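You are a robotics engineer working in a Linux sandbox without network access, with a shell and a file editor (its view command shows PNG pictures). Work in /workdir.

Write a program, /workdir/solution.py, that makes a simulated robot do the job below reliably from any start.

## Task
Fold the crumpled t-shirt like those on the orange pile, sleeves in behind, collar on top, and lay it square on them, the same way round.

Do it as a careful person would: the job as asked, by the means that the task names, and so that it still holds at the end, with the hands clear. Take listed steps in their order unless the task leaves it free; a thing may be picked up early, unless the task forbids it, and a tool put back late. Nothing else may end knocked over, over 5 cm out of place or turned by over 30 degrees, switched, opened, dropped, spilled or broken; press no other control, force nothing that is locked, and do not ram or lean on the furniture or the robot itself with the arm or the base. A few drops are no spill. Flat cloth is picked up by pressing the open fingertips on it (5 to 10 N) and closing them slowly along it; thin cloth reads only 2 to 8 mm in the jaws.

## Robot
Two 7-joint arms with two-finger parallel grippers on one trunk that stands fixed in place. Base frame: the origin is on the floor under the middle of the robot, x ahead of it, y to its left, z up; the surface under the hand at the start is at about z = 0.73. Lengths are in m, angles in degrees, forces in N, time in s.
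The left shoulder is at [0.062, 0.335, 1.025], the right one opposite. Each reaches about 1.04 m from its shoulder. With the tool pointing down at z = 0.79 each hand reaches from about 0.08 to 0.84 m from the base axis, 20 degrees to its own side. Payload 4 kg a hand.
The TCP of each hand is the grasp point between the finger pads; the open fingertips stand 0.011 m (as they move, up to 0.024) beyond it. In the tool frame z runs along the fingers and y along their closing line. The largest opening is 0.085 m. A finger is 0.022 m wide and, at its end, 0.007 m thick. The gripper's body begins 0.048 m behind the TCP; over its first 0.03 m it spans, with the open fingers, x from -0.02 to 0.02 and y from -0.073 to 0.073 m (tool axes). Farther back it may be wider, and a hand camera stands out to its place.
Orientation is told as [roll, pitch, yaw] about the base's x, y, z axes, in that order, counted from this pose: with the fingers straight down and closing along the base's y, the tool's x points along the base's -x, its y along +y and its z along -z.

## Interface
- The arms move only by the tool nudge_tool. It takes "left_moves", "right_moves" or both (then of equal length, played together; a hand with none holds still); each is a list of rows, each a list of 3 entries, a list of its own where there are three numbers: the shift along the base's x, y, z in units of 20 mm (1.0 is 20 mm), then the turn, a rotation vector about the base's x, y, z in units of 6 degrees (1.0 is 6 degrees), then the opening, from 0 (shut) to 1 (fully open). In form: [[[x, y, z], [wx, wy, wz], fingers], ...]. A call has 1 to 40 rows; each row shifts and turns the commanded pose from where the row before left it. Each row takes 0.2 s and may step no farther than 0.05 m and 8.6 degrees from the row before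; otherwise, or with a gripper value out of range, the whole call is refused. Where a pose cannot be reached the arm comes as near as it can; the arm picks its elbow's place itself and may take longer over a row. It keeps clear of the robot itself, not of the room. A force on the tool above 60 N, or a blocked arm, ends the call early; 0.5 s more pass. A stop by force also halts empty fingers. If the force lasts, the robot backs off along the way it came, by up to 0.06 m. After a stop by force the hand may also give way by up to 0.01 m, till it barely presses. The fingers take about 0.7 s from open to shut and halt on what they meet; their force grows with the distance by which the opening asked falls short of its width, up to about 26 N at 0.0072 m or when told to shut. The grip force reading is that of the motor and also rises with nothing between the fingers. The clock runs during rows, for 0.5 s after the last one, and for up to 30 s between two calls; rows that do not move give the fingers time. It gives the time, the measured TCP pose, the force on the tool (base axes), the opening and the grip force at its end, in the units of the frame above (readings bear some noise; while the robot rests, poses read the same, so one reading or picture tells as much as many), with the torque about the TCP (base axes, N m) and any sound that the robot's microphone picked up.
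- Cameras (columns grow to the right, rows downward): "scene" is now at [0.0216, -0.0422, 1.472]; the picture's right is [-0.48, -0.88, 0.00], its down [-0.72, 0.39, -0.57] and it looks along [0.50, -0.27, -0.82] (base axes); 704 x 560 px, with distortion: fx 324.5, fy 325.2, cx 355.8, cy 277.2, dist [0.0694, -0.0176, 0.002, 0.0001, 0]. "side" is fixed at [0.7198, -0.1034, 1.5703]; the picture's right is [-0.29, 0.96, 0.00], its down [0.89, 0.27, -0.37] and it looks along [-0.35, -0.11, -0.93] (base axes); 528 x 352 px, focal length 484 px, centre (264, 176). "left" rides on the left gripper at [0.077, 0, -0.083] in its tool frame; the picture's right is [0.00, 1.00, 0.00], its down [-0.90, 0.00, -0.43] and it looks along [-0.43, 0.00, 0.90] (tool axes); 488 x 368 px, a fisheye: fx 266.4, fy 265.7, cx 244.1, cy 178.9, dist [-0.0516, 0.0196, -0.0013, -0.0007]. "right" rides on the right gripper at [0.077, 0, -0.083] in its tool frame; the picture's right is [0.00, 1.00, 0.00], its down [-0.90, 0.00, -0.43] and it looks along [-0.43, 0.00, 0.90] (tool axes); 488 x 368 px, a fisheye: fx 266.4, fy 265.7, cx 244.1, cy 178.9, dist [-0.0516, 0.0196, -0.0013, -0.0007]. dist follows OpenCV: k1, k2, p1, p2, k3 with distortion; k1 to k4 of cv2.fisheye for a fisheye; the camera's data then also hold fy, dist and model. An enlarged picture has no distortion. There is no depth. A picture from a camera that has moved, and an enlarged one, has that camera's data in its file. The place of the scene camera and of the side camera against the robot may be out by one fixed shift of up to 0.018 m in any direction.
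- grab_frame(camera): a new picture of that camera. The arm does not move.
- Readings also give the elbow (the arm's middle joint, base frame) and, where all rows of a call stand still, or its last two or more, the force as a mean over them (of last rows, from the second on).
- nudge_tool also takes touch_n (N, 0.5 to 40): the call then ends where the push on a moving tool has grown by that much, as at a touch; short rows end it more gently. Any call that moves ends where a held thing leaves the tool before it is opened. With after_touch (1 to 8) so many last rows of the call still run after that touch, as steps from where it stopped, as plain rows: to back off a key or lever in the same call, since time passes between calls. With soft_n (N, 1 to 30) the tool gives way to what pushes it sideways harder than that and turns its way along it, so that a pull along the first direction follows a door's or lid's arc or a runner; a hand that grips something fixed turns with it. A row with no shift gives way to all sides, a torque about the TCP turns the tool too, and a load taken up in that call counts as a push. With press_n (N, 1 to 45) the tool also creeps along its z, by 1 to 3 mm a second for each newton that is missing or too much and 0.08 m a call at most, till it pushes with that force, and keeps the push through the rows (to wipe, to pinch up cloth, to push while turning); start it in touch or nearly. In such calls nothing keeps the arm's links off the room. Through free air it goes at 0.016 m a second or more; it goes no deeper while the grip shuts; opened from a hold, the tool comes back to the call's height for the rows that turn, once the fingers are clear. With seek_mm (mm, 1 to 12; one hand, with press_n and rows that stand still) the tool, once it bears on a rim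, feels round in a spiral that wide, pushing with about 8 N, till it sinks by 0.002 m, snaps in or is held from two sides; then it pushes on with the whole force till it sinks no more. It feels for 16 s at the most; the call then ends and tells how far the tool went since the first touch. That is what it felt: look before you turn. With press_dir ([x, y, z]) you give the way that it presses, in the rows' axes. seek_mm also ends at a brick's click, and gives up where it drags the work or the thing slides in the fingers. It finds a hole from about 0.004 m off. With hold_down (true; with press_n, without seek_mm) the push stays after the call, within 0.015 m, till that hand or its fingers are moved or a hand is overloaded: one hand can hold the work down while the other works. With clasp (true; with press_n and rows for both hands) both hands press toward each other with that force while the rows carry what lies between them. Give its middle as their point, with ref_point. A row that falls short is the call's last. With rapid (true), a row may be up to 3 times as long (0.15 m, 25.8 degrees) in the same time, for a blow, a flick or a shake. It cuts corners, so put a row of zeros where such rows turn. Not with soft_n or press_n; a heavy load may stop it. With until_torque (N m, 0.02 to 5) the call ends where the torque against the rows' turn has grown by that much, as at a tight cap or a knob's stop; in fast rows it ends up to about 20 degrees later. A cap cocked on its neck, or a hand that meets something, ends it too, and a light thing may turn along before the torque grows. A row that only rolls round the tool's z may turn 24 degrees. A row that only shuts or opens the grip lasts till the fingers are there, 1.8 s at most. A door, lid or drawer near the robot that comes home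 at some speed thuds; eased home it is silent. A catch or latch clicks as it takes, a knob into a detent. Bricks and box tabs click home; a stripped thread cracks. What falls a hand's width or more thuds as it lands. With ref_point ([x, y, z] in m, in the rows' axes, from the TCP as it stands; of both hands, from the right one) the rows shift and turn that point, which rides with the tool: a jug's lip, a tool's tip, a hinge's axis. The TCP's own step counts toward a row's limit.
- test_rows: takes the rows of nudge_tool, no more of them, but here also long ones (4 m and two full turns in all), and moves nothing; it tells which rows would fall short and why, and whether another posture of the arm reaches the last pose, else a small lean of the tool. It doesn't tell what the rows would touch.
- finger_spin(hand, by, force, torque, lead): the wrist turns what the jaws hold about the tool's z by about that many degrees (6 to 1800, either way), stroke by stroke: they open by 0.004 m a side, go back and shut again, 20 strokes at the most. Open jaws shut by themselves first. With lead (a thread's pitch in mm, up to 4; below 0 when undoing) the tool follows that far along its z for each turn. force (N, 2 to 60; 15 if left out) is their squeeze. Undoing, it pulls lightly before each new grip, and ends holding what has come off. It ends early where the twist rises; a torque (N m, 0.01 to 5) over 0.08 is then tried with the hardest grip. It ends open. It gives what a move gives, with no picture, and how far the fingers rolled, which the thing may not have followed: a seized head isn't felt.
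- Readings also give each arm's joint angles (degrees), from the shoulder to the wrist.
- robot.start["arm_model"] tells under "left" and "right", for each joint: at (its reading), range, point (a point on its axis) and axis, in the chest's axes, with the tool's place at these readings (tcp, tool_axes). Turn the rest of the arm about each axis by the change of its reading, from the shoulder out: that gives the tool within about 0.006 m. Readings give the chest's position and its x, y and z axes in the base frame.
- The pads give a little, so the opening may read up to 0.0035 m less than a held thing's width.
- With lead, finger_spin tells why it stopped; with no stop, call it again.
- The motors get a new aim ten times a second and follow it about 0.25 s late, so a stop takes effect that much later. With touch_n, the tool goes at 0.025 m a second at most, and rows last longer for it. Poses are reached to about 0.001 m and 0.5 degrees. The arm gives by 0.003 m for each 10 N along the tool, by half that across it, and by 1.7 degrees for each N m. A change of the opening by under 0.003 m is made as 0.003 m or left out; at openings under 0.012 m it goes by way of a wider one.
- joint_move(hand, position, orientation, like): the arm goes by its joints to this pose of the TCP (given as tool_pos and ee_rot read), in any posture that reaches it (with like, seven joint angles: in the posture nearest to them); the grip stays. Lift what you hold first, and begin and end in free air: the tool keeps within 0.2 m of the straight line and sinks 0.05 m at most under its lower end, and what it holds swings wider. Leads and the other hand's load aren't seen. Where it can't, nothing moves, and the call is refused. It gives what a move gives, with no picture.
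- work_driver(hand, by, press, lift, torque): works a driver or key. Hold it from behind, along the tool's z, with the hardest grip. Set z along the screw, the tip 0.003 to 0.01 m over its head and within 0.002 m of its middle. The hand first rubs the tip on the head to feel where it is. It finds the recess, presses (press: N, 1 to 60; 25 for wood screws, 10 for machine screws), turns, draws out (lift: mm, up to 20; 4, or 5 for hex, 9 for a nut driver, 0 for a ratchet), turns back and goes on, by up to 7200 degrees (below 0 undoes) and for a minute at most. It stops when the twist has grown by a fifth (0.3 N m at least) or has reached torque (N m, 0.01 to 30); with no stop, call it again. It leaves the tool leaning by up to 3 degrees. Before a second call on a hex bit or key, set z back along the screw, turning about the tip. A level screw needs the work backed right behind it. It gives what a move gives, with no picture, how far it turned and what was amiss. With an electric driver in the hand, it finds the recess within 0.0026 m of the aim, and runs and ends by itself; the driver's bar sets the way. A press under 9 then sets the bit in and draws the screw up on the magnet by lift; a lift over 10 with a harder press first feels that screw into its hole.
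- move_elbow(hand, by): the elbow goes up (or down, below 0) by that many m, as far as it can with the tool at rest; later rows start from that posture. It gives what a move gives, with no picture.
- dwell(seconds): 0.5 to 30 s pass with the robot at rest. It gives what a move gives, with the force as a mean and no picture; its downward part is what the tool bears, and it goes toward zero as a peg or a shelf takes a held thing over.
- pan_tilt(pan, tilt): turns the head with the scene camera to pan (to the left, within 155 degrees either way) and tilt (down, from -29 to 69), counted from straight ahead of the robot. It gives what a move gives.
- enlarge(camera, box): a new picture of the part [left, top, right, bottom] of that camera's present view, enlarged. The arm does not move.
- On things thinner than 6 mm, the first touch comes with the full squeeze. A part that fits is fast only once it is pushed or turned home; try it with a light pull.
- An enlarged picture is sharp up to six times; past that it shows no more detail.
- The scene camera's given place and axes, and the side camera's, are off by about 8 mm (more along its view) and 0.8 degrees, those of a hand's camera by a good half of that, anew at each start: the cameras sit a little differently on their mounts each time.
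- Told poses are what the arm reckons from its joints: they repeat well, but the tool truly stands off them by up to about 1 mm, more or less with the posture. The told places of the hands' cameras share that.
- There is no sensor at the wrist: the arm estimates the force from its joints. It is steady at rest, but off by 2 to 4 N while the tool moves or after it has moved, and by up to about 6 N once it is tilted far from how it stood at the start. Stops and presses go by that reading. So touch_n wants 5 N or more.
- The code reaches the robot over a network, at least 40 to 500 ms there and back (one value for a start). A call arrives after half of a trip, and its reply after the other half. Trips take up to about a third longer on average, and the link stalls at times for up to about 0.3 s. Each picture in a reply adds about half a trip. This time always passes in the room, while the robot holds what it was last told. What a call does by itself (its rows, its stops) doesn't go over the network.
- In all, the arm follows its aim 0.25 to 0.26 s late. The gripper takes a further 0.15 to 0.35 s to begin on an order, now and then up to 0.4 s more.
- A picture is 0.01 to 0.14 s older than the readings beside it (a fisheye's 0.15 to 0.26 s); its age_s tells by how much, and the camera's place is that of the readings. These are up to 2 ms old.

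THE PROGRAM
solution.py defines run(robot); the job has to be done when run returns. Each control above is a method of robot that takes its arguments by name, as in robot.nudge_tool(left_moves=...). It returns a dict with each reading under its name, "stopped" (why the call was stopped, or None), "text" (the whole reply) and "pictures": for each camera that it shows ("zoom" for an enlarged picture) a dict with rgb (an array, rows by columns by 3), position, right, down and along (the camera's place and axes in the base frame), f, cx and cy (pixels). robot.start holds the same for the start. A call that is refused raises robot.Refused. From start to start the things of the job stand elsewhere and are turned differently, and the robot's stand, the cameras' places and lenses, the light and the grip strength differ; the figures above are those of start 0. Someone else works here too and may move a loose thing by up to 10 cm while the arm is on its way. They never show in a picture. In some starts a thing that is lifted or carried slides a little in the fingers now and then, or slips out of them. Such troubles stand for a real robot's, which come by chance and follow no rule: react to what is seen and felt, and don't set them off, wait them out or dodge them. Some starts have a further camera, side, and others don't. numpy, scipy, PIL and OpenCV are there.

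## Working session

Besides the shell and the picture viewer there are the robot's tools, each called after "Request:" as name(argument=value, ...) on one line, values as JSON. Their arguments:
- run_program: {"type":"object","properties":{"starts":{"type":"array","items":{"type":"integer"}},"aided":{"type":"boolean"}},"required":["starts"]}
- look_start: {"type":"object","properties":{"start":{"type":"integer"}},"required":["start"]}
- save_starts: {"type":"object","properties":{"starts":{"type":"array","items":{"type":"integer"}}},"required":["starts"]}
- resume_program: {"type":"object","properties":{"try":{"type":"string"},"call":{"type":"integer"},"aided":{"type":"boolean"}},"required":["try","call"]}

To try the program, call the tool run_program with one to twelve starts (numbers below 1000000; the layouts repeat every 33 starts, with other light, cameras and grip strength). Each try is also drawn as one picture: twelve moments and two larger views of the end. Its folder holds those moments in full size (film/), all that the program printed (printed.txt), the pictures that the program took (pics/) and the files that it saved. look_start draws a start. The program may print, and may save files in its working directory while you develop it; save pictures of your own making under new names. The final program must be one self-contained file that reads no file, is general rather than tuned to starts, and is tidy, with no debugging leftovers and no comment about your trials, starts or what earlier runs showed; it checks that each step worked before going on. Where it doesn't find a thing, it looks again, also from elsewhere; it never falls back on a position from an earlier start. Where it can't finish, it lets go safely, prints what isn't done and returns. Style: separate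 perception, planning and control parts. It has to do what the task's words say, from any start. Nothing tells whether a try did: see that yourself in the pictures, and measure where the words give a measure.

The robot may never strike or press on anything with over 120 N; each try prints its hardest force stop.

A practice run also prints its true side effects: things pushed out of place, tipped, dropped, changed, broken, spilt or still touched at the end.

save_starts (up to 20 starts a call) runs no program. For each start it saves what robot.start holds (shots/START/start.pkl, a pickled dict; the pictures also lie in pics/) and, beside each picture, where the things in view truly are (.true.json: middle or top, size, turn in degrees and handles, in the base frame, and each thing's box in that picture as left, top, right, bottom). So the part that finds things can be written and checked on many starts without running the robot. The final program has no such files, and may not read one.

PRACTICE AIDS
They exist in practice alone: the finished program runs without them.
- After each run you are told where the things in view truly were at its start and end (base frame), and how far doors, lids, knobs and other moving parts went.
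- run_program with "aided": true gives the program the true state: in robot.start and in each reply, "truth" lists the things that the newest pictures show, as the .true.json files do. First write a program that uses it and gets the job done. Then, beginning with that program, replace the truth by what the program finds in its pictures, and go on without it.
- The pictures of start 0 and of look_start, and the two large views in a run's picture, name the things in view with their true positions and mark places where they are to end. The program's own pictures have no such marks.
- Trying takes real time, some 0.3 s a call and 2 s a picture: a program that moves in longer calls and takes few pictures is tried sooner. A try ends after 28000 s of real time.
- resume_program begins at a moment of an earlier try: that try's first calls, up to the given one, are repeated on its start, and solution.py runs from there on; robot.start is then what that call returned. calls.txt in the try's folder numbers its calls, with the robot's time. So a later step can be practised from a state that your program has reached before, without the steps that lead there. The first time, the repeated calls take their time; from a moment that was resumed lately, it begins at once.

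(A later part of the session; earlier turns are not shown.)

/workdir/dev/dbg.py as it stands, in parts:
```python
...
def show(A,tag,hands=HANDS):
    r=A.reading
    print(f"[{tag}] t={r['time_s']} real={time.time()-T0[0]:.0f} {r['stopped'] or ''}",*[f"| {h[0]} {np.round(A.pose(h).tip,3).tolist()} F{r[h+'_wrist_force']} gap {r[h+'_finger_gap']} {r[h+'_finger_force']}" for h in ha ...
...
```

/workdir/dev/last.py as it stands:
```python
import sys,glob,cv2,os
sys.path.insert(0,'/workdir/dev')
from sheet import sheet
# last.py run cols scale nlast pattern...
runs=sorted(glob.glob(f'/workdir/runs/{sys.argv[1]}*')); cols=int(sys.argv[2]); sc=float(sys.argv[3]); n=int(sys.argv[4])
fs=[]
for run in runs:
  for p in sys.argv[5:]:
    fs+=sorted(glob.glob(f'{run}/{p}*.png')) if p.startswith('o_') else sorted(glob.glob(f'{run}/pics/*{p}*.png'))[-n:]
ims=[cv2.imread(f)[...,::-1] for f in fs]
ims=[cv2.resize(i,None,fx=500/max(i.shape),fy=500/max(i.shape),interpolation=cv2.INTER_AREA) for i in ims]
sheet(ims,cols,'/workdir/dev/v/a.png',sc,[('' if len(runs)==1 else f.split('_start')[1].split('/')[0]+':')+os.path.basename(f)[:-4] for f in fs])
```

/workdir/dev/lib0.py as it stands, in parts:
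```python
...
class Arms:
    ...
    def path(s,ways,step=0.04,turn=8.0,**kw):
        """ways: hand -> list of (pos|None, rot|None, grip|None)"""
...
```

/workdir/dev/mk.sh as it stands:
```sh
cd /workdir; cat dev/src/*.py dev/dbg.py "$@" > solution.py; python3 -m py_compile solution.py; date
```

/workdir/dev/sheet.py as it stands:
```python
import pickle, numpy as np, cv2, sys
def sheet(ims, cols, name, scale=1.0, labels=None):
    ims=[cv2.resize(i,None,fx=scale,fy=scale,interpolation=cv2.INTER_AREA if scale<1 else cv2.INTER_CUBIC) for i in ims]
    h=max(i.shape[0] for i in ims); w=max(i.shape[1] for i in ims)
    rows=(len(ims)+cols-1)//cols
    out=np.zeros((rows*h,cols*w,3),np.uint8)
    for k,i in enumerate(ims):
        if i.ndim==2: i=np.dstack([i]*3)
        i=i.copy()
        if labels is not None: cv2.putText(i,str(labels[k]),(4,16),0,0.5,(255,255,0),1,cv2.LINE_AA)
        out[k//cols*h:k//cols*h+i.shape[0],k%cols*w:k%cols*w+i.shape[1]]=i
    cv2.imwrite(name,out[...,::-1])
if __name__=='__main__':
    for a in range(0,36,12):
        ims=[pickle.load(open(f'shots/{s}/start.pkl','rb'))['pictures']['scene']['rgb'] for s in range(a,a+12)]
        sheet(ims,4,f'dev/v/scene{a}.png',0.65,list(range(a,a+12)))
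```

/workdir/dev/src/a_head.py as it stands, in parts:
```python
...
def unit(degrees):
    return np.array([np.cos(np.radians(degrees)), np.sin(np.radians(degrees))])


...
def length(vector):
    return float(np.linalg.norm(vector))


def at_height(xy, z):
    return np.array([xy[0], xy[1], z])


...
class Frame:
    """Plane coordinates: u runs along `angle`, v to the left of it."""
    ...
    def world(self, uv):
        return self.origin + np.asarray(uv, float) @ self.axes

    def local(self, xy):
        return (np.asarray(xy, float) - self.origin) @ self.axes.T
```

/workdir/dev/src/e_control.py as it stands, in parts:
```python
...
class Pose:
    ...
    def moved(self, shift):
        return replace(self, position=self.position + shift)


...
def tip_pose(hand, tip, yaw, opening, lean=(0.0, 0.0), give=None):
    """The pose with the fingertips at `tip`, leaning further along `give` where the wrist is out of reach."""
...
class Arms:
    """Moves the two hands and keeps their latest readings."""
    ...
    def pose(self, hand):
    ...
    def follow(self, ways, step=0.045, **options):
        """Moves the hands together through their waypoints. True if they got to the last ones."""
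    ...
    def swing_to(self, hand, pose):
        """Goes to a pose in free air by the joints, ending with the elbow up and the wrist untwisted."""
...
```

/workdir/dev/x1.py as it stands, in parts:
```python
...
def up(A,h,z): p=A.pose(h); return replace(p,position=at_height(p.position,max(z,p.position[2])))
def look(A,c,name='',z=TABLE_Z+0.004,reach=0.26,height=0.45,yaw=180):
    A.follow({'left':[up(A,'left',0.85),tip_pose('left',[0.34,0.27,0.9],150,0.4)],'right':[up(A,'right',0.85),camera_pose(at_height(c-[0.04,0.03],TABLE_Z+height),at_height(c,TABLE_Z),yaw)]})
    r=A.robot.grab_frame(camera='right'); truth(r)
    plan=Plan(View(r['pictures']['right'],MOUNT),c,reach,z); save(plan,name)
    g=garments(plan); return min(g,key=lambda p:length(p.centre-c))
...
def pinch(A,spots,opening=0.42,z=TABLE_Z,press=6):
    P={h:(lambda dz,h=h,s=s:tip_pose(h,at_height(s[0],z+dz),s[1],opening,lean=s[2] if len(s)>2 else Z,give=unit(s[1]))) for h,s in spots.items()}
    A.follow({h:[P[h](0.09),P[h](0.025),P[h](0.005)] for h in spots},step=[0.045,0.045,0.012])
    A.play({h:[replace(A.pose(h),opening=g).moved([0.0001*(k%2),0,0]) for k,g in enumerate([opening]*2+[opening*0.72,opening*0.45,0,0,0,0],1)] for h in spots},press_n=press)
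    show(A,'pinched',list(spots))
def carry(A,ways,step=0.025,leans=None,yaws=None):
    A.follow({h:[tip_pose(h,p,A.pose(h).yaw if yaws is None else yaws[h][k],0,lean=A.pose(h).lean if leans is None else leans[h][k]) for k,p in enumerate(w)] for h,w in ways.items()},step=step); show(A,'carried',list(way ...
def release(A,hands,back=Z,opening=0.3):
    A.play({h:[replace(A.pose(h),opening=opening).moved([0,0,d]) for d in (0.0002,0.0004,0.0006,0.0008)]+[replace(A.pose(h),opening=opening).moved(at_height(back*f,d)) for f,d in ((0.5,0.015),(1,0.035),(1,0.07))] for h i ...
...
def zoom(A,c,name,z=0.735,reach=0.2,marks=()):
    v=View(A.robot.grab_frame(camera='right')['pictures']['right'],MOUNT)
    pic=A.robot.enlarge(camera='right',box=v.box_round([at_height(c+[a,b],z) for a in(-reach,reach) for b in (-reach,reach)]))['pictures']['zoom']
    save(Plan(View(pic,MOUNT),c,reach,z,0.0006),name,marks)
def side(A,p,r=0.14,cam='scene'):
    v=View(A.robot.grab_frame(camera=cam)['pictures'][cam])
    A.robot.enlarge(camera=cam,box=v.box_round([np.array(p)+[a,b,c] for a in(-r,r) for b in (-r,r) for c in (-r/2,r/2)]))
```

View /workdir/dev/v/a.png

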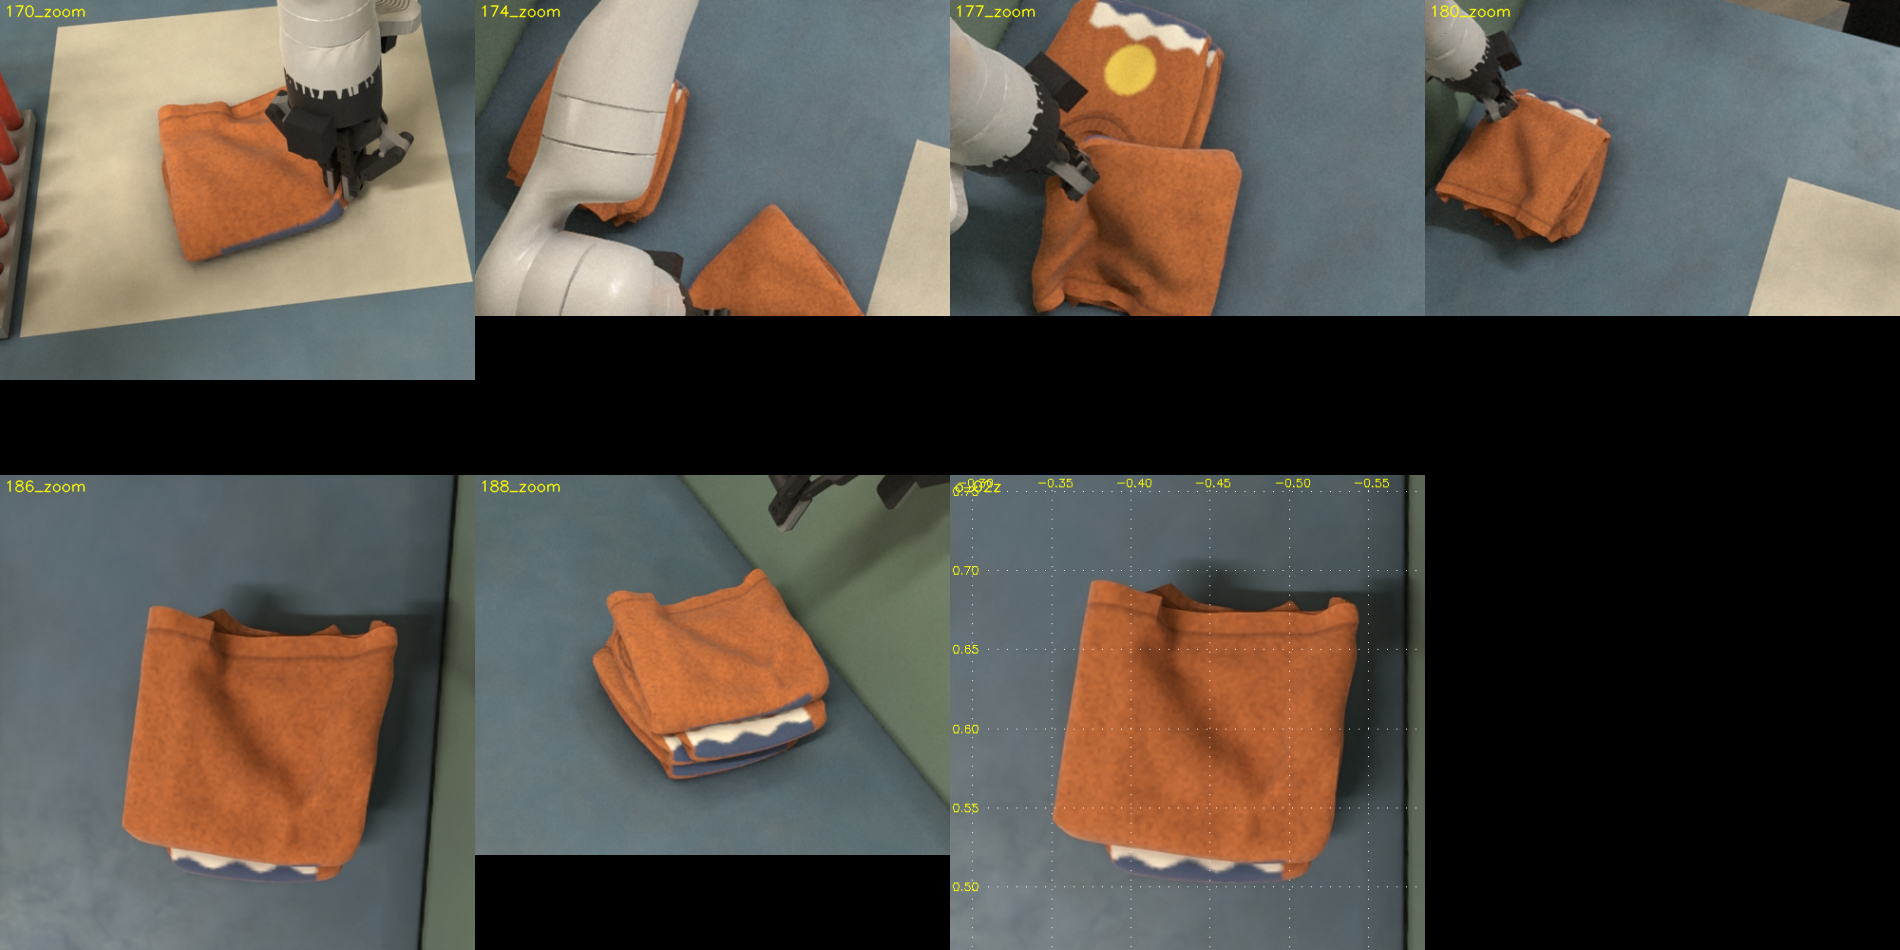

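```bash
cd /workdir && python3 - <<'E'
import cv2,glob,sys
sys.path.insert(0,'dev')
from sheet import sheet
fs=['shots/0/pics/000_side.png']+sorted(glob.glob('runs/017_start0/pics/*_side.png'))[-3:]
ims=[cv2.resize(cv2.imread(f)[40:240,0:200,::-1],None,fx=2.2,fy=2.2,interpolation=cv2.INTER_CUBIC) for f in fs]
g=['runs/006_start0/pics/'+n for n in ('026_zoom.png','031_zoom.png','032_left.png','034_left.png','037_left.png','039_zoom.png')]+['runs/007_start0/pics/'+n for n in ('041_zoom.png','046_zoom.png','053_zoom.png')]+['runs/009_start0/o_1.png','runs/010_start0/o_1.png']
for f in g:
    i=cv2.imread(f)[...,::-1]; ims.append(cv2.resize(i,None,fx=440/max(i.shape),fy=440/max(i.shape),interpolation=cv2.INTER_AREA))
sheet(ims,4,'dev/v/a.png',1,[f[5:8]+f[-12:] for f in fs+g])
E
```

```text
(no output)
```

View /workdir/dev/v/a.png

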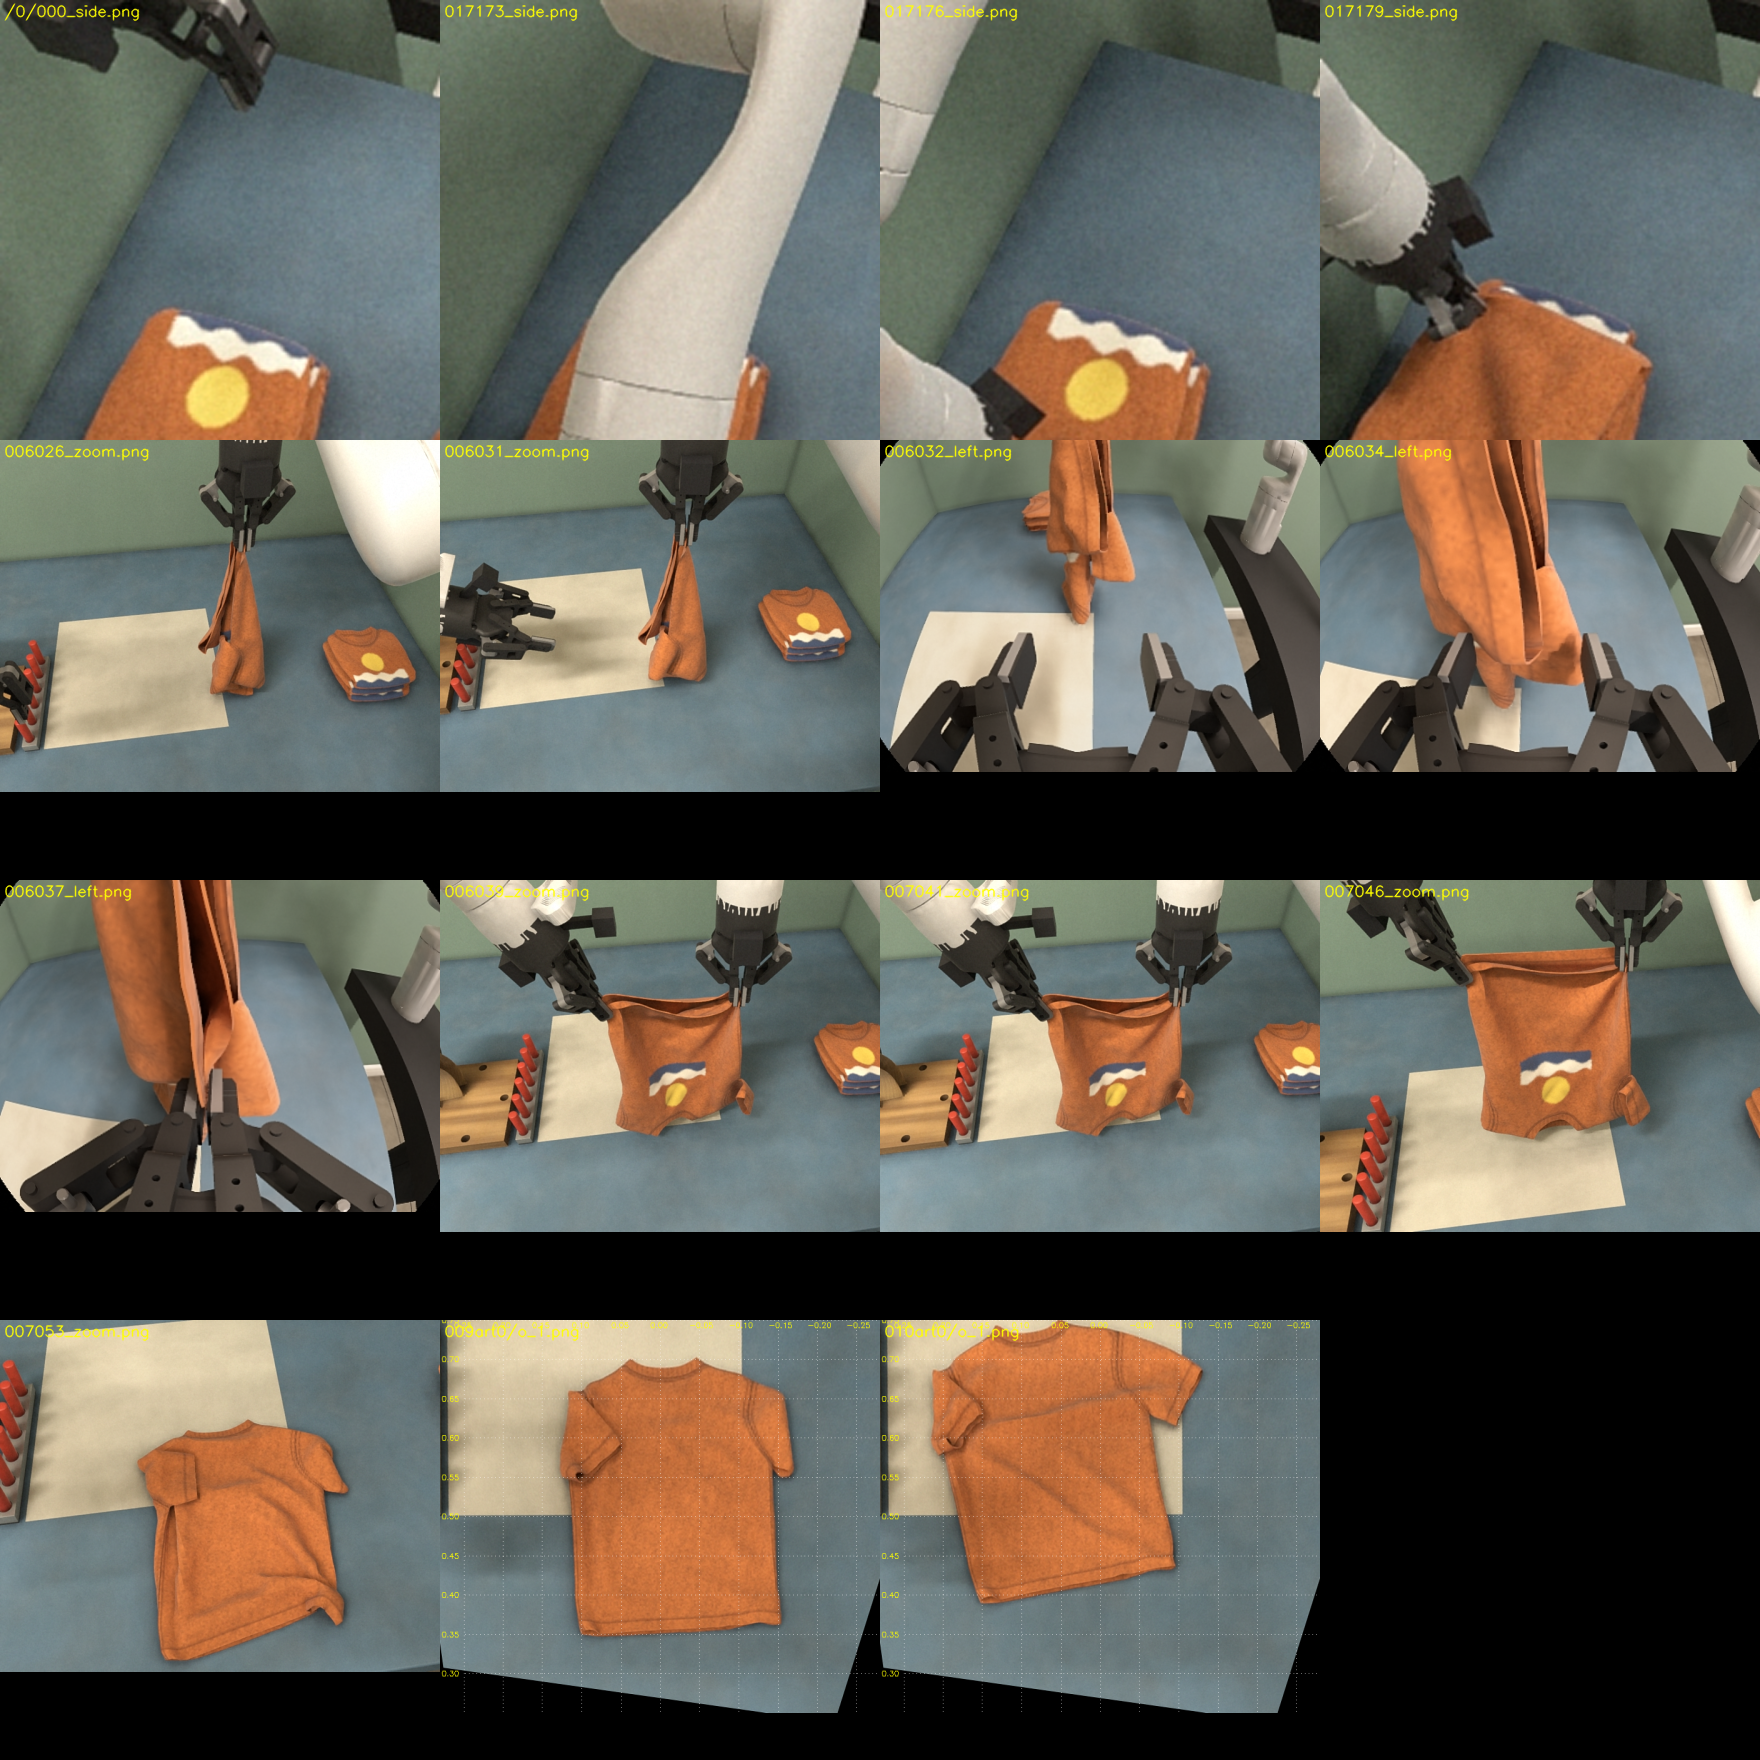

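```bash
cd /workdir && cat > dev/e2.py <<'E'
def run(robot):
    A=Arms(robot)
    robot.pan_tilt(pan=0,tilt=48)
    print(A.swing_to('right',tip_pose('right',[0.55,-0.2,0.95],185,1)))
    c1=np.array([0.655,-0.098]); c2=np.array([0.449,-0.078])
    pinch(A,{'right':(c1,170),'left':(c2,190)})
    P=lambda x,y,z:np.array([x,y,z])
    R=[P(0.655,-0.08,0.80),P(0.65,0.02,0.98),P(0.63,0.08,1.07),P(0.63,0.08,1.15)]
    L=[P(0.445,-0.07,0.77),P(0.425,0.02,0.91),P(0.40,0.08,1.0),P(0.40,0.08,1.08)]
    carry(A,{'right':R,'left':L},step=0.04,leans={'right':[Z]*4,'left':[Z]*4},yaws={'right':[180]*4,'left':[180]*4})
    print(A.reading['left_joint angles'],A.reading['right_joint angles'])
    side(A,[0.55,0.08,0.9],r=0.25); side(A,[0.55,0.08,0.9],r=0.25,cam='side')
    R=[P(0.63,-0.17,1.15),P(0.63,-0.17,1.11),P(0.63,-0.03,0.98),P(0.63,0.13,0.82),P(0.63,0.22,0.738)]
    L=[P(0.40,-0.17,1.08),P(0.40,-0.17,1.04),P(0.40,-0.04,0.92),P(0.40,0.08,0.79),P(0.40,0.15,0.738)]
    carry(A,{'right':R,'left':L},step=0.04,leans={'right':[Z]*5,'left':[Z]*5},yaws={'right':[180]*5,'left':[180]*5})
    print(A.reading['left_joint angles'],A.reading['right_joint angles'])
    release(A,['left','right'],back=np.array([0,0.03]))
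    c=np.array([0.56,0.03])
    g=look(A,c,'a',height=0.42); zoom(A,c,'z',reach=0.23); show(A,'a')
E
sh dev/mk.sh dev/x1.py dev/e2.py
```

```text
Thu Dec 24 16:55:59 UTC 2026
```

Request:
resume_program(try="010_start0", call=68, aided=true)

```text
start 0: the program ran to its end; ended at 163 s after 15 calls; force stops 0; side effects: none; picture: runs/018_start0/film.png
truly, at the start (base frame, m): crumpled t-shirt middle [0.604, -0.153, 0.75], its own corners (two of the hem, then the upper outer ends) [[0.652, -0.257, 0.732], [0.564, -0.174, 0.731], [0.611, -0.087, 0.731], [0.682, -0.17, 0.737]], the middle of its top edge [0.62, -0.197, 0.742], 27% lying open; folded orange t-shirt middle [0.61, -0.436, 0.78], turned -90.0 degrees; folded orange t-shirt middle [0.615, -0.432, 0.76], turned -89.0 degrees; red peg middle [0.52, 0.287, 0.774], turned -90.0 degrees; red peg middle [0.56, 0.287, 0.774], turned -90.0 degrees; folded orange t-shirt middle [0.608, -0.44, 0.74], turned -91.0 degrees; red peg middle [0.6, 0.287, 0.774], turned -90.0 degrees; red peg middle [0.64, 0.287, 0.774], turned -90.0 degrees; red peg middle [0.68, 0.287, 0.774], turned -90.0 degrees; red peg middle [0.72, 0.287, 0.774], turned -90.0 degrees
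truly, at the end (base frame, m): crumpled t-shirt middle [0.504, -0.112, 0.748], its own corners (two of the hem, then the upper outer ends) [[0.372, -0.153, 0.74], [0.321, -0.083, 0.733], [0.583, -0.073, 0.733], [0.621, -0.035, 0.738]], the middle of its top edge [0.642, -0.136, 0.732], 30% lying open; red peg middle [0.52, 0.287, 0.774], turned -90.0 degrees; red peg middle [0.56, 0.287, 0.774], turned -90.0 degrees; red peg middle [0.6, 0.287, 0.774], turned -90.0 degrees; red peg middle [0.64, 0.287, 0.774], turned -90.0 degrees; red peg middle [0.68, 0.287, 0.774], turned -90.0 degrees; red peg middle [0.72, 0.287, 0.774], turned -90.0 degrees
True
[pinched] t=141.9 real=29  | r [0.656, -0.098, 0.731] F[-0.4, 0.6, 6.0] gap 0.0034 24.7 | l [0.451, -0.079, 0.732] F[-0.2, -0.1, 6.3] gap 0.003 26.2
[carried] t=145.6 real=49  | r [0.629, 0.079, 1.147] F[-1.9, 1.4, 1.8] gap 0.0034 25.2 | l [0.399, 0.081, 1.076] F[0.4, 0.0, 1.1] gap 0.003 25.8
[43.4, 14.8, 9.8, 79.3, -2.3, 86.3, -34.1] [38.6, 37.0, 9.3, 37.1, -7.2, 80.5, -32.9]
[carried] t=153.8 real=89  | r [0.63, -0.133, 1.149] F[-1.3, 1.4, 1.2] gap 0.0034 24.5 | l [0.4, -0.115, 1.079] F[1.2, 0.9, -1.0] gap 0.003 26.0
[28.1, 50.1, -81.9, 48.7, 55.1, 107.2, -79.8] [21.9, 33.9, 9.8, 37.6, -7.3, 96.8, -15.7]
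   truth [[0.372, -0.153, 0.74], [0.321, -0.083, 0.733], [0.583, -0.073, 0.733], [0.621, -0.035, 0.738]] [0.642, -0.136, 0.732] top 0.783 open 0.3
[a] t=160.9 real=107  | l [0.34, 0.271, 0.9] F[-0.1, -0.8, -0.9] gap 0.0346 0.1 | r [0.476, 0.008, 1.027] F[0.5, 0.3, 2.0] gap 0.0847 0.0
```

```bash
cd /workdir; python3 dev/last.py 018 4 0.95 3 zoom o_02
```

```text
(no output)
```

View /workdir/dev/v/a.png

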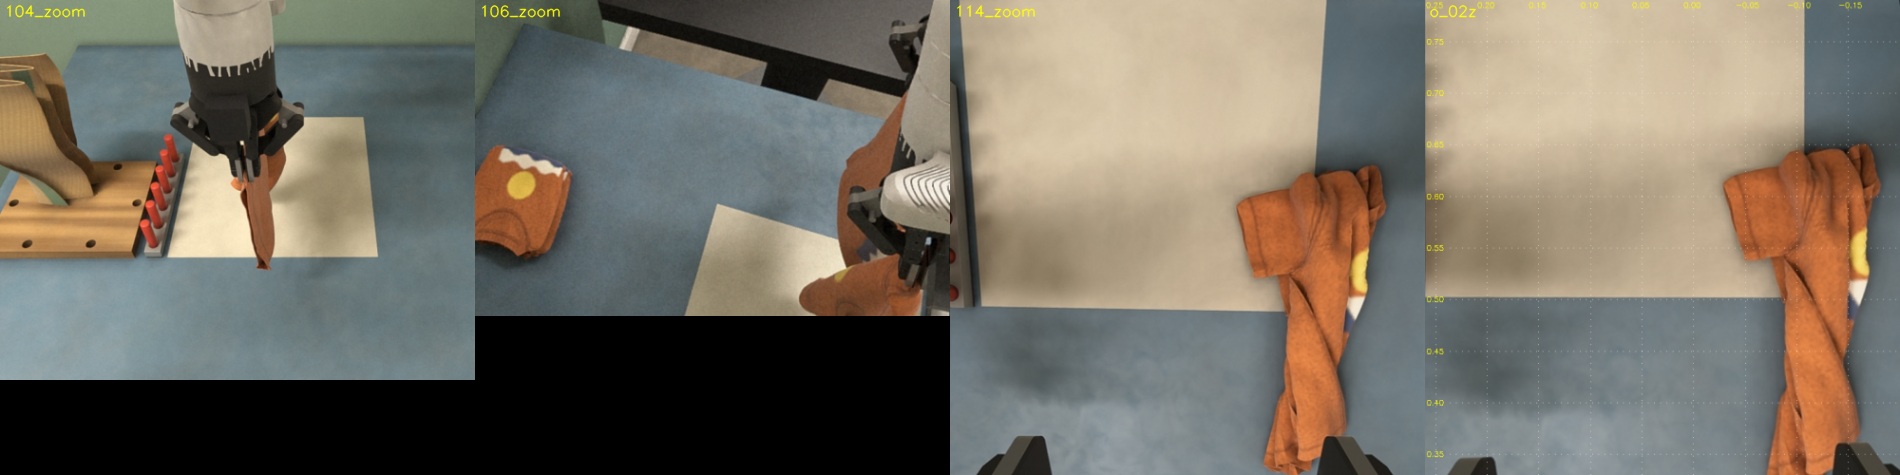

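```bash
cd /workdir
cat > dev/e2.py <<'E'
def run(robot):
    A=Arms(robot)
    robot.pan_tilt(pan=0,tilt=48)
    c=np.array([0.54,0.0])
    T=lambda y,z,x=0.59:tip_pose('left',[x,y,z],180,0.0)
    A.follow({'right':[up(A,'right',0.9),tip_pose('right',[0.45,-0.25,0.95],185,1)]})
    A.follow({'left':[up(A,'left',0.85),T(0.015,0.83),T(0.015,0.76),T(0.015,0.739)]},step=[0.045,0.045,0.045,0.01]); show(A,'down',['left'])
    A.follow({'left':[T(0.08,0.739)]},step=0.012); side(A,[0.59,0.08,0.75],r=0.1); show(A,'s',['left'])
    A.follow({'left':[T(0.11,0.739),T(0.13,0.742)]},step=0.012); side(A,[0.59,0.08,0.75],r=0.1)
    A.follow({'left':[T(0.16,0.745),T(0.21,0.747),T(0.22,0.80)]},step=0.012); side(A,[0.59,0.08,0.75],r=0.1)
    g=look(A,c,'a',height=0.42); zoom(A,c,'z',reach=0.23); show(A,'a')
E
sh dev/mk.sh dev/x1.py dev/e2.py
```

```text
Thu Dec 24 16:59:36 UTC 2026
```

Request:
resume_program(try="009_start0", call=50, aided=true)

```text
start 0: the program ran to its end; ended at 118 s after 16 calls; force stops 0; side effects: none; picture: runs/019_start0/film.png
truly, at the start (base frame, m): crumpled t-shirt middle [0.604, -0.153, 0.75], its own corners (two of the hem, then the upper outer ends) [[0.652, -0.257, 0.732], [0.564, -0.174, 0.731], [0.611, -0.087, 0.731], [0.682, -0.17, 0.737]], the middle of its top edge [0.62, -0.197, 0.742], 27% lying open; folded orange t-shirt middle [0.61, -0.436, 0.78], turned -90.0 degrees; folded orange t-shirt middle [0.615, -0.432, 0.76], turned -89.0 degrees; red peg middle [0.52, 0.287, 0.774], turned -90.0 degrees; red peg middle [0.56, 0.287, 0.774], turned -90.0 degrees; folded orange t-shirt middle [0.608, -0.44, 0.74], turned -91.0 degrees; red peg middle [0.6, 0.287, 0.774], turned -90.0 degrees; red peg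 middle [0.64, 0.287, 0.774], turned -90.0 degrees; red peg middle [0.68, 0.287, 0.774], turned -90.0 degrees; red peg middle [0.72, 0.287, 0.774], turned -90.0 degrees
truly, at the end (base frame, m): crumpled t-shirt middle [0.533, -0.014, 0.734], its own corners (two of the hem, then the upper outer ends) [[0.366, -0.153, 0.732], [0.355, 0.095, 0.739], [0.602, 0.18, 0.745], [0.606, -0.123, 0.731]], the middle of its top edge [0.687, -0.008, 0.732], 93% lying open; red peg middle [0.52, 0.287, 0.774], turned -90.0 degrees; red peg middle [0.56, 0.287, 0.774], turned -90.0 degrees; red peg middle [0.6, 0.287, 0.774], turned -90.0 degrees; red peg middle [0.64, 0.287, 0.774], turned -90.0 degrees; red peg middle [0.68, 0.287, 0.774], turned -90.0 degrees; red peg middle [0.72, 0.287, 0.774], turned -90.0 degrees
[down] t=104.5 real=8  | l [0.59, 0.014, 0.738] F[0.4, 0.2, 0.3] gap 0.0 21.2
[s] t=106.5 real=20  | l [0.589, 0.08, 0.739] F[1.0, -1.3, -0.3] gap 0.0 21.0
   truth [[0.366, -0.153, 0.732], [0.355, 0.095, 0.739], [0.602, 0.18, 0.745], [0.606, -0.123, 0.731]] [0.687, -0.008, 0.732] top 0.751 open 0.93
[a] t=116.6 real=49  | l [0.34, 0.269, 0.899] F[0.4, -0.3, 0.1] gap 0.0338 0.1 | r [0.457, -0.022, 1.025] F[-0.2, 1.8, 1.8] gap 0.0851 0.1
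```

```bash
cd /workdir; python3 dev/last.py 019 4 0.95 4 zoom
```

```text
(no output)
```

View /workdir/dev/v/a.png

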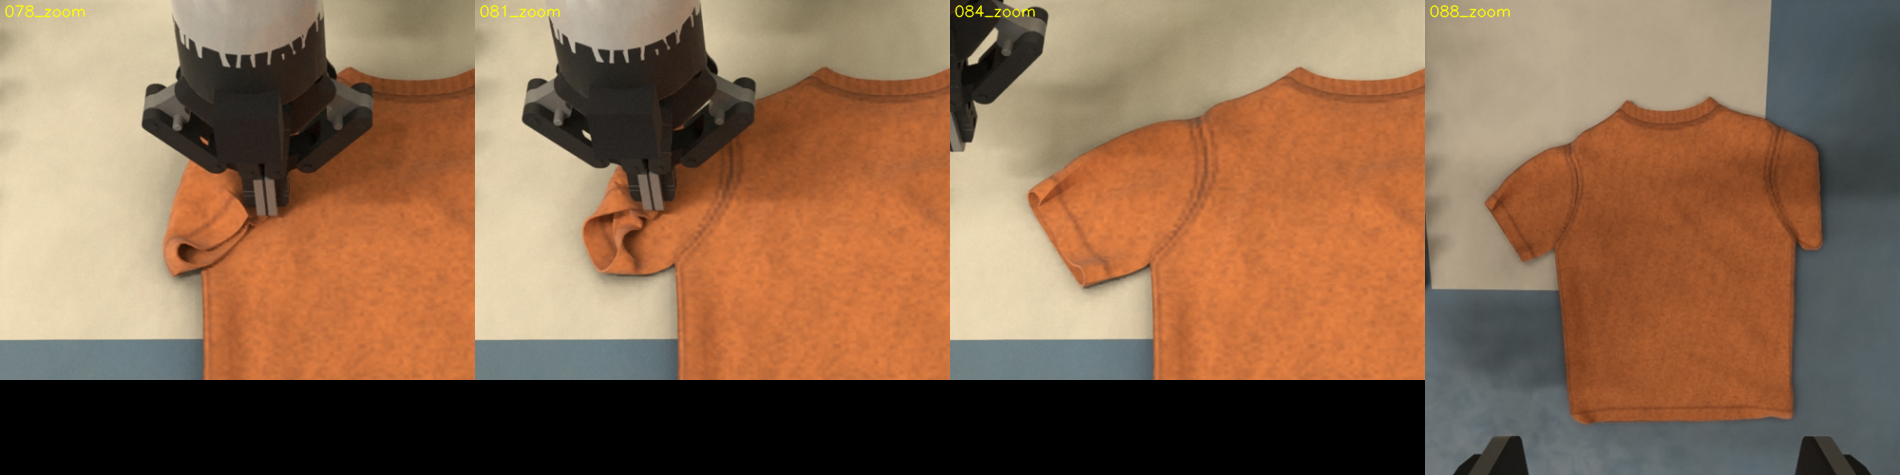

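```bash
cd /workdir
cat >> dev/x1.py <<'E'
from math import comb
def trailer(H0,h0,H1,h1,L=0.15,n=30):
    T0=H0-L*unit(h0); T1=H1-L*unit(h1); d=length(T1-T0); k=d/(3*np.cos(np.radians(h1-h0)/4)**2)
    t=np.linspace(0,1,n)[:,None]; B=[T0,T0+k*unit(h0),T1-k*unit(h1),T1]
    T=sum(comb(3,k)*(1-t)**(3-k)*t**k*B[k] for k in range(4))
    D=sum(comb(2,k)*(1-t)**(2-k)*t**k*(B[k+1]-B[k]) for k in range(3))
    hs=np.degrees(np.unwrap(np.arctan2(D[:,1],D[:,0])))
    return T+L*np.array([unit(h) for h in hs]),hs
def piletruth(r):
    print('   pile',[t['centre'] for t in r.get('truth',[]) if 'folded' in t['name'] and t['centre'][2]>0.775])
E
cat > dev/e2.py <<'E'
def run(robot):
    A=Arms(robot)
    F=Frame(np.array([0.402,0.022]),10.5); V=unit(100.5)
    pinch(A,{'left':(F.world([0.318,0.056]),280.5,-15*V),'right':(F.world([0.318,-0.056]),100.5,15*V)})
    way=[(0.312,0.755),(0.285,0.782),(0.24,0.795),(0.12,0.795),(0.07,0.78),(0.045,0.762),(0.036,0.748)]
    carry(A,{h:[at_height(F.world([u,v]),z) for u,z in way[:4]] for h,v in (('left',0.056),('right',-0.056))})
    side(A,[0.56,0.05,0.75],cam='side')
    carry(A,{h:[at_height(F.world([u,v]),z) for u,z in way[4:]] for h,v in (('left',0.056),('right',-0.056))})
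    release(A,['left','right'],back=-0.03*unit(10.5))
    A.follow({'left':[A.pose('left').moved([0,0.1,0.08])],'right':[A.pose('right').moved([0,-0.1,0.08])]})
    c=F.world([0.09,0])
    g=look(A,c+[0.03,0],'a',height=0.36); zoom(A,c,'z',reach=0.15,z=0.745); show(A,'a'); side(A,[*c,0.75])
    q=F.local(g.points); print(q.min(0),q.max(0))
E
sh dev/mk.sh dev/x1.py dev/e2.py
```

```text
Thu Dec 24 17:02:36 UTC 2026
```

Request:
resume_program(try="014_start0", call=110, aided=true)

```text
start 0: the program ran to its end; ended at 260 s after 14 calls; force stops 0; side effects: none; picture: runs/020_start0/film.png
truly, at the start (base frame, m): crumpled t-shirt middle [0.604, -0.153, 0.75], its own corners (two of the hem, then the upper outer ends) [[0.652, -0.257, 0.732], [0.564, -0.174, 0.731], [0.611, -0.087, 0.731], [0.682, -0.17, 0.737]], the middle of its top edge [0.62, -0.197, 0.742], 27% lying open; folded orange t-shirt middle [0.61, -0.436, 0.78], turned -90.0 degrees; folded orange t-shirt middle [0.615, -0.432, 0.76], turned -89.0 degrees; red peg middle [0.52, 0.287, 0.774], turned -90.0 degrees; red peg middle [0.56, 0.287, 0.774], turned -90.0 degrees; folded orange t-shirt middle [0.608, -0.44, 0.74], turned -91.0 degrees; red peg middle [0.6, 0.287, 0.774], turned -90.0 degrees; red peg middle [0.64, 0.287, 0.774], turned -90.0 degrees; red peg middle [0.68, 0.287, 0.774], turned -90.0 degrees; red peg middle [0.72, 0.287, 0.774], turned -90.0 degrees
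truly, at the end (base frame, m): crumpled t-shirt middle [0.481, 0.047, 0.743], its own corners (two of the hem, then the upper outer ends) [[0.406, -0.053, 0.746], [0.412, 0.063, 0.74], [0.482, 0.047, 0.75], [0.499, 0.026, 0.74]], the middle of its top edge [0.411, 0.041, 0.742], 30% lying open; red peg middle [0.52, 0.287, 0.774], turned -90.0 degrees; red peg middle [0.56, 0.287, 0.774], turned -90.0 degrees; red peg middle [0.6, 0.287, 0.774], turned -90.0 degrees; red peg middle [0.64, 0.287, 0.774], turned -90.0 degrees; red peg middle [0.68, 0.287, 0.774], turned -90.0 degrees; red peg middle [0.72, 0.287, 0.774], turned -90.0 degrees
[pinched] t=243.4 real=36  | l [0.705, 0.135, 0.736] F[-1.3, -1.3, 6.3] gap 0.0049 15.8 | r [0.725, 0.028, 0.741] F[0.2, 0.7, 10.3] gap 0.0046 15.7
[carried] t=247.0 real=56  | l [0.508, 0.098, 0.79] F[0.2, -1.3, -0.2] gap 0.0042 25.8 | r [0.529, -0.011, 0.785] F[0.7, 3.1, 0.5] gap 0.0042 25.7
[carried] t=249.4 real=73  | l [0.428, 0.084, 0.749] F[1.0, -0.3, 2.2] gap 0.0046 26.6 | r [0.448, -0.026, 0.749] F[1.2, 3.4, 4.1] gap 0.0042 26.1
   truth [[0.406, -0.053, 0.746], [0.412, 0.063, 0.74], [0.482, 0.047, 0.75], [0.499, 0.026, 0.74]] [0.411, 0.041, 0.742] top 0.781 open 0.3
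[a] t=258.1 real=103  | l [0.34, 0.27, 0.901] F[-0.7, 0.0, 0.8] gap 0.0346 0.2 | r [0.439, 0.018, 0.966] F[-0.9, 0.2, 2.1] gap 0.0851 0.0
[-0.01438551 -0.09485485] [0.15357701 0.10761133]
```

```bash
cd /workdir; python3 dev/last.py 020 4 0.95 3 zoom o_02; tail -1 runs/020_start0/calls.txt
```

```text
124 260.1 s enlarge
```

View /workdir/dev/v/a.png

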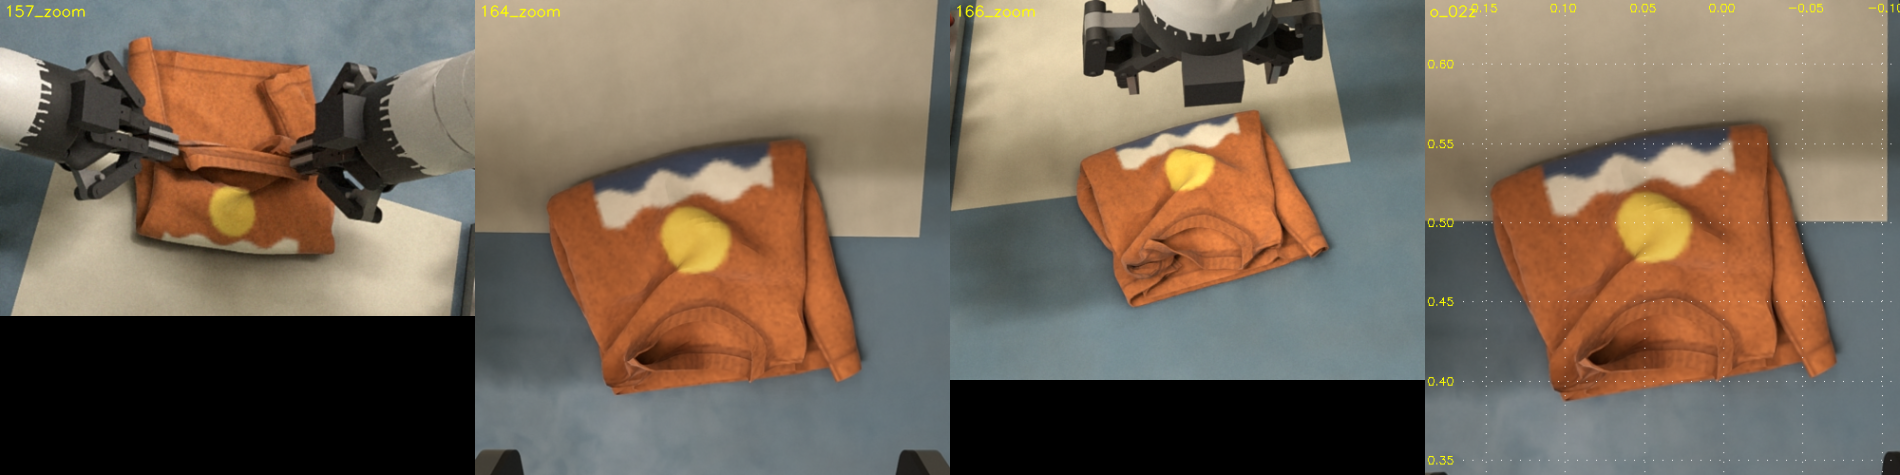

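```bash
cd /workdir
cat > dev/e2.py <<'E'
def run(robot):
    A=Arms(robot)
    F=Frame(np.array([0.574,0.056]),14); V=unit(104)
    pinch(A,{'left':(F.world([0.010,0.061]),284,-15*V),'right':(F.world([0.010,-0.061]),104,15*V)},opening=0.5)
    S=(('left',1),('right',-1))
    way=[(0.014,0.76),(0.04,0.82),(0.09,0.875),(0.15,0.905),(0.15,0.935)]
    carry(A,{h:[at_height(F.world([u,s*0.061]),z) for u,z in way] for h,s in S},step=0.03)
    side(A,[0.7,0.09,0.85]);side(A,[0.7,0.09,0.85],cam='side')
    G=Frame(np.array([0.56,0.0]),-40); V=unit(50)
    def go(way):
        n=len(way)
        carry(A,{h:[at_height(G.world([u,s*0.061]),z) for u,z in way] for h,s in S},step=0.03,yaws={h:[140+s*90]*n for h,s in S},leans={h:[-s*15*V]*n for h,s in S})
    go([(-0.18,0.935)]); side(A,[0.45,0.1,0.85],cam='side')
    go([(-0.16,0.895),(-0.10,0.865),(-0.045,0.81),(-0.015,0.765),(0.0,0.745)])
    release(A,['left','right'],back=0.03*unit(-40),opening=0.4)
    A.follow({'left':[A.pose('left').moved([0,0.1,0.08])],'right':[A.pose('right').moved([0,-0.1,0.08])]})
    c=G.world([-0.08,0])
    g=look(A,c+[0.03,0],'a',height=0.36); zoom(A,c,'z',reach=0.15,z=0.745); show(A,'a'); side(A,[*c,0.75])
    q=G.local(g.points); print(q.min(0),q.max(0))
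E
sh dev/mk.sh dev/x1.py dev/e2.py
```

```text
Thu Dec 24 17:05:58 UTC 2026
```

Request:
resume_program(try="015_start0", call=121, aided=true)

```text
start 0: the program ran to its end; ended at 300 s after 20 calls; force stops 0; side effects: none; picture: runs/021_start0/film.png
truly, at the start (base frame, m): crumpled t-shirt middle [0.604, -0.153, 0.75], its own corners (two of the hem, then the upper outer ends) [[0.652, -0.257, 0.732], [0.564, -0.174, 0.731], [0.611, -0.087, 0.731], [0.682, -0.17, 0.737]], the middle of its top edge [0.62, -0.197, 0.742], 27% lying open; folded orange t-shirt middle [0.61, -0.436, 0.78], turned -90.0 degrees; folded orange t-shirt middle [0.615, -0.432, 0.76], turned -89.0 degrees; red peg middle [0.52, 0.287, 0.774], turned -90.0 degrees; red peg middle [0.56, 0.287, 0.774], turned -90.0 degrees; folded orange t-shirt middle [0.608, -0.44, 0.74], turned -91.0 degrees; red peg middle [0.6, 0.287, 0.774], turned -90.0 degrees; red peg middle [0.64, 0.287, 0.774], turned -90.0 degrees; red peg middle [0.68, 0.287, 0.774], turned -90.0 degrees; red peg middle [0.72, 0.287, 0.774], turned -90.0 degrees
truly, at the end (base frame, m): crumpled t-shirt middle [0.425, 0.086, 0.757], its own corners (two of the hem, then the upper outer ends) [[0.356, 0.022, 0.731], [0.473, 0.139, 0.731], [0.434, 0.105, 0.731], [0.421, 0.075, 0.745]], the middle of its top edge [0.381, 0.116, 0.732], 24% lying open; red peg middle [0.52, 0.287, 0.774], turned -90.0 degrees; red peg middle [0.56, 0.287, 0.774], turned -90.0 degrees; red peg middle [0.6, 0.287, 0.774], turned -90.0 degrees; red peg middle [0.64, 0.287, 0.774], turned -90.0 degrees; red peg middle [0.68, 0.287, 0.774], turned -90.0 degrees; red peg middle [0.72, 0.287, 0.774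], turned -90.0 degrees
[pinched] t=277.6 real=87  | l [0.571, 0.118, 0.739] F[0.1, 0.1, 6.2] gap 0.0072 21.9 | r [0.6, -0.001, 0.74] F[0.5, 1.2, 6.3] gap 0.0068 13.3
[carried] t=281.5 real=115  | l [0.703, 0.152, 0.932] F[-0.8, -0.2, 0.2] gap 0.0068 21.1 | r [0.732, 0.032, 0.93] F[-0.8, 2.1, 0.6] gap 0.0061 11.9
[carried] t=286.2 real=151  | l [0.461, 0.163, 0.935] F[0.9, -0.5, -0.5] gap 0.0065 20.2 | r [0.383, 0.07, 0.936] F[0.0, 1.8, 1.1] gap 0.0061 11.9
[carried] t=291.3 real=183  | l [0.464, 0.16, 0.929] F[0.4, -2.3, -0.9] gap 0.0065 20.5 | r [0.385, 0.068, 0.931] F[-0.4, 2.0, 1.0] gap 0.0053 25.9
   truth [[0.356, 0.022, 0.731], [0.473, 0.139, 0.731], [0.434, 0.105, 0.731], [0.421, 0.075, 0.745]] [0.381, 0.116, 0.732] top 0.804 open 0.24
[a] t=297.7 real=203  | l [0.457, 0.247, 1.043] F[0.8, -1.3, 0.4] gap 0.0346 0.0 | r [0.413, -0.04, 1.062] F[-1.3, 1.6, 1.9] gap 0.0851 0.1
[-0.24227018 -0.13168269] [-0.07469996  0.09862623]
```

```bash
cd /workdir; python3 dev/last.py 021 3 0.95 5 zoom o_02; tail -1 runs/021_start0/calls.txt
```

```text
141 299.7 s enlarge
```

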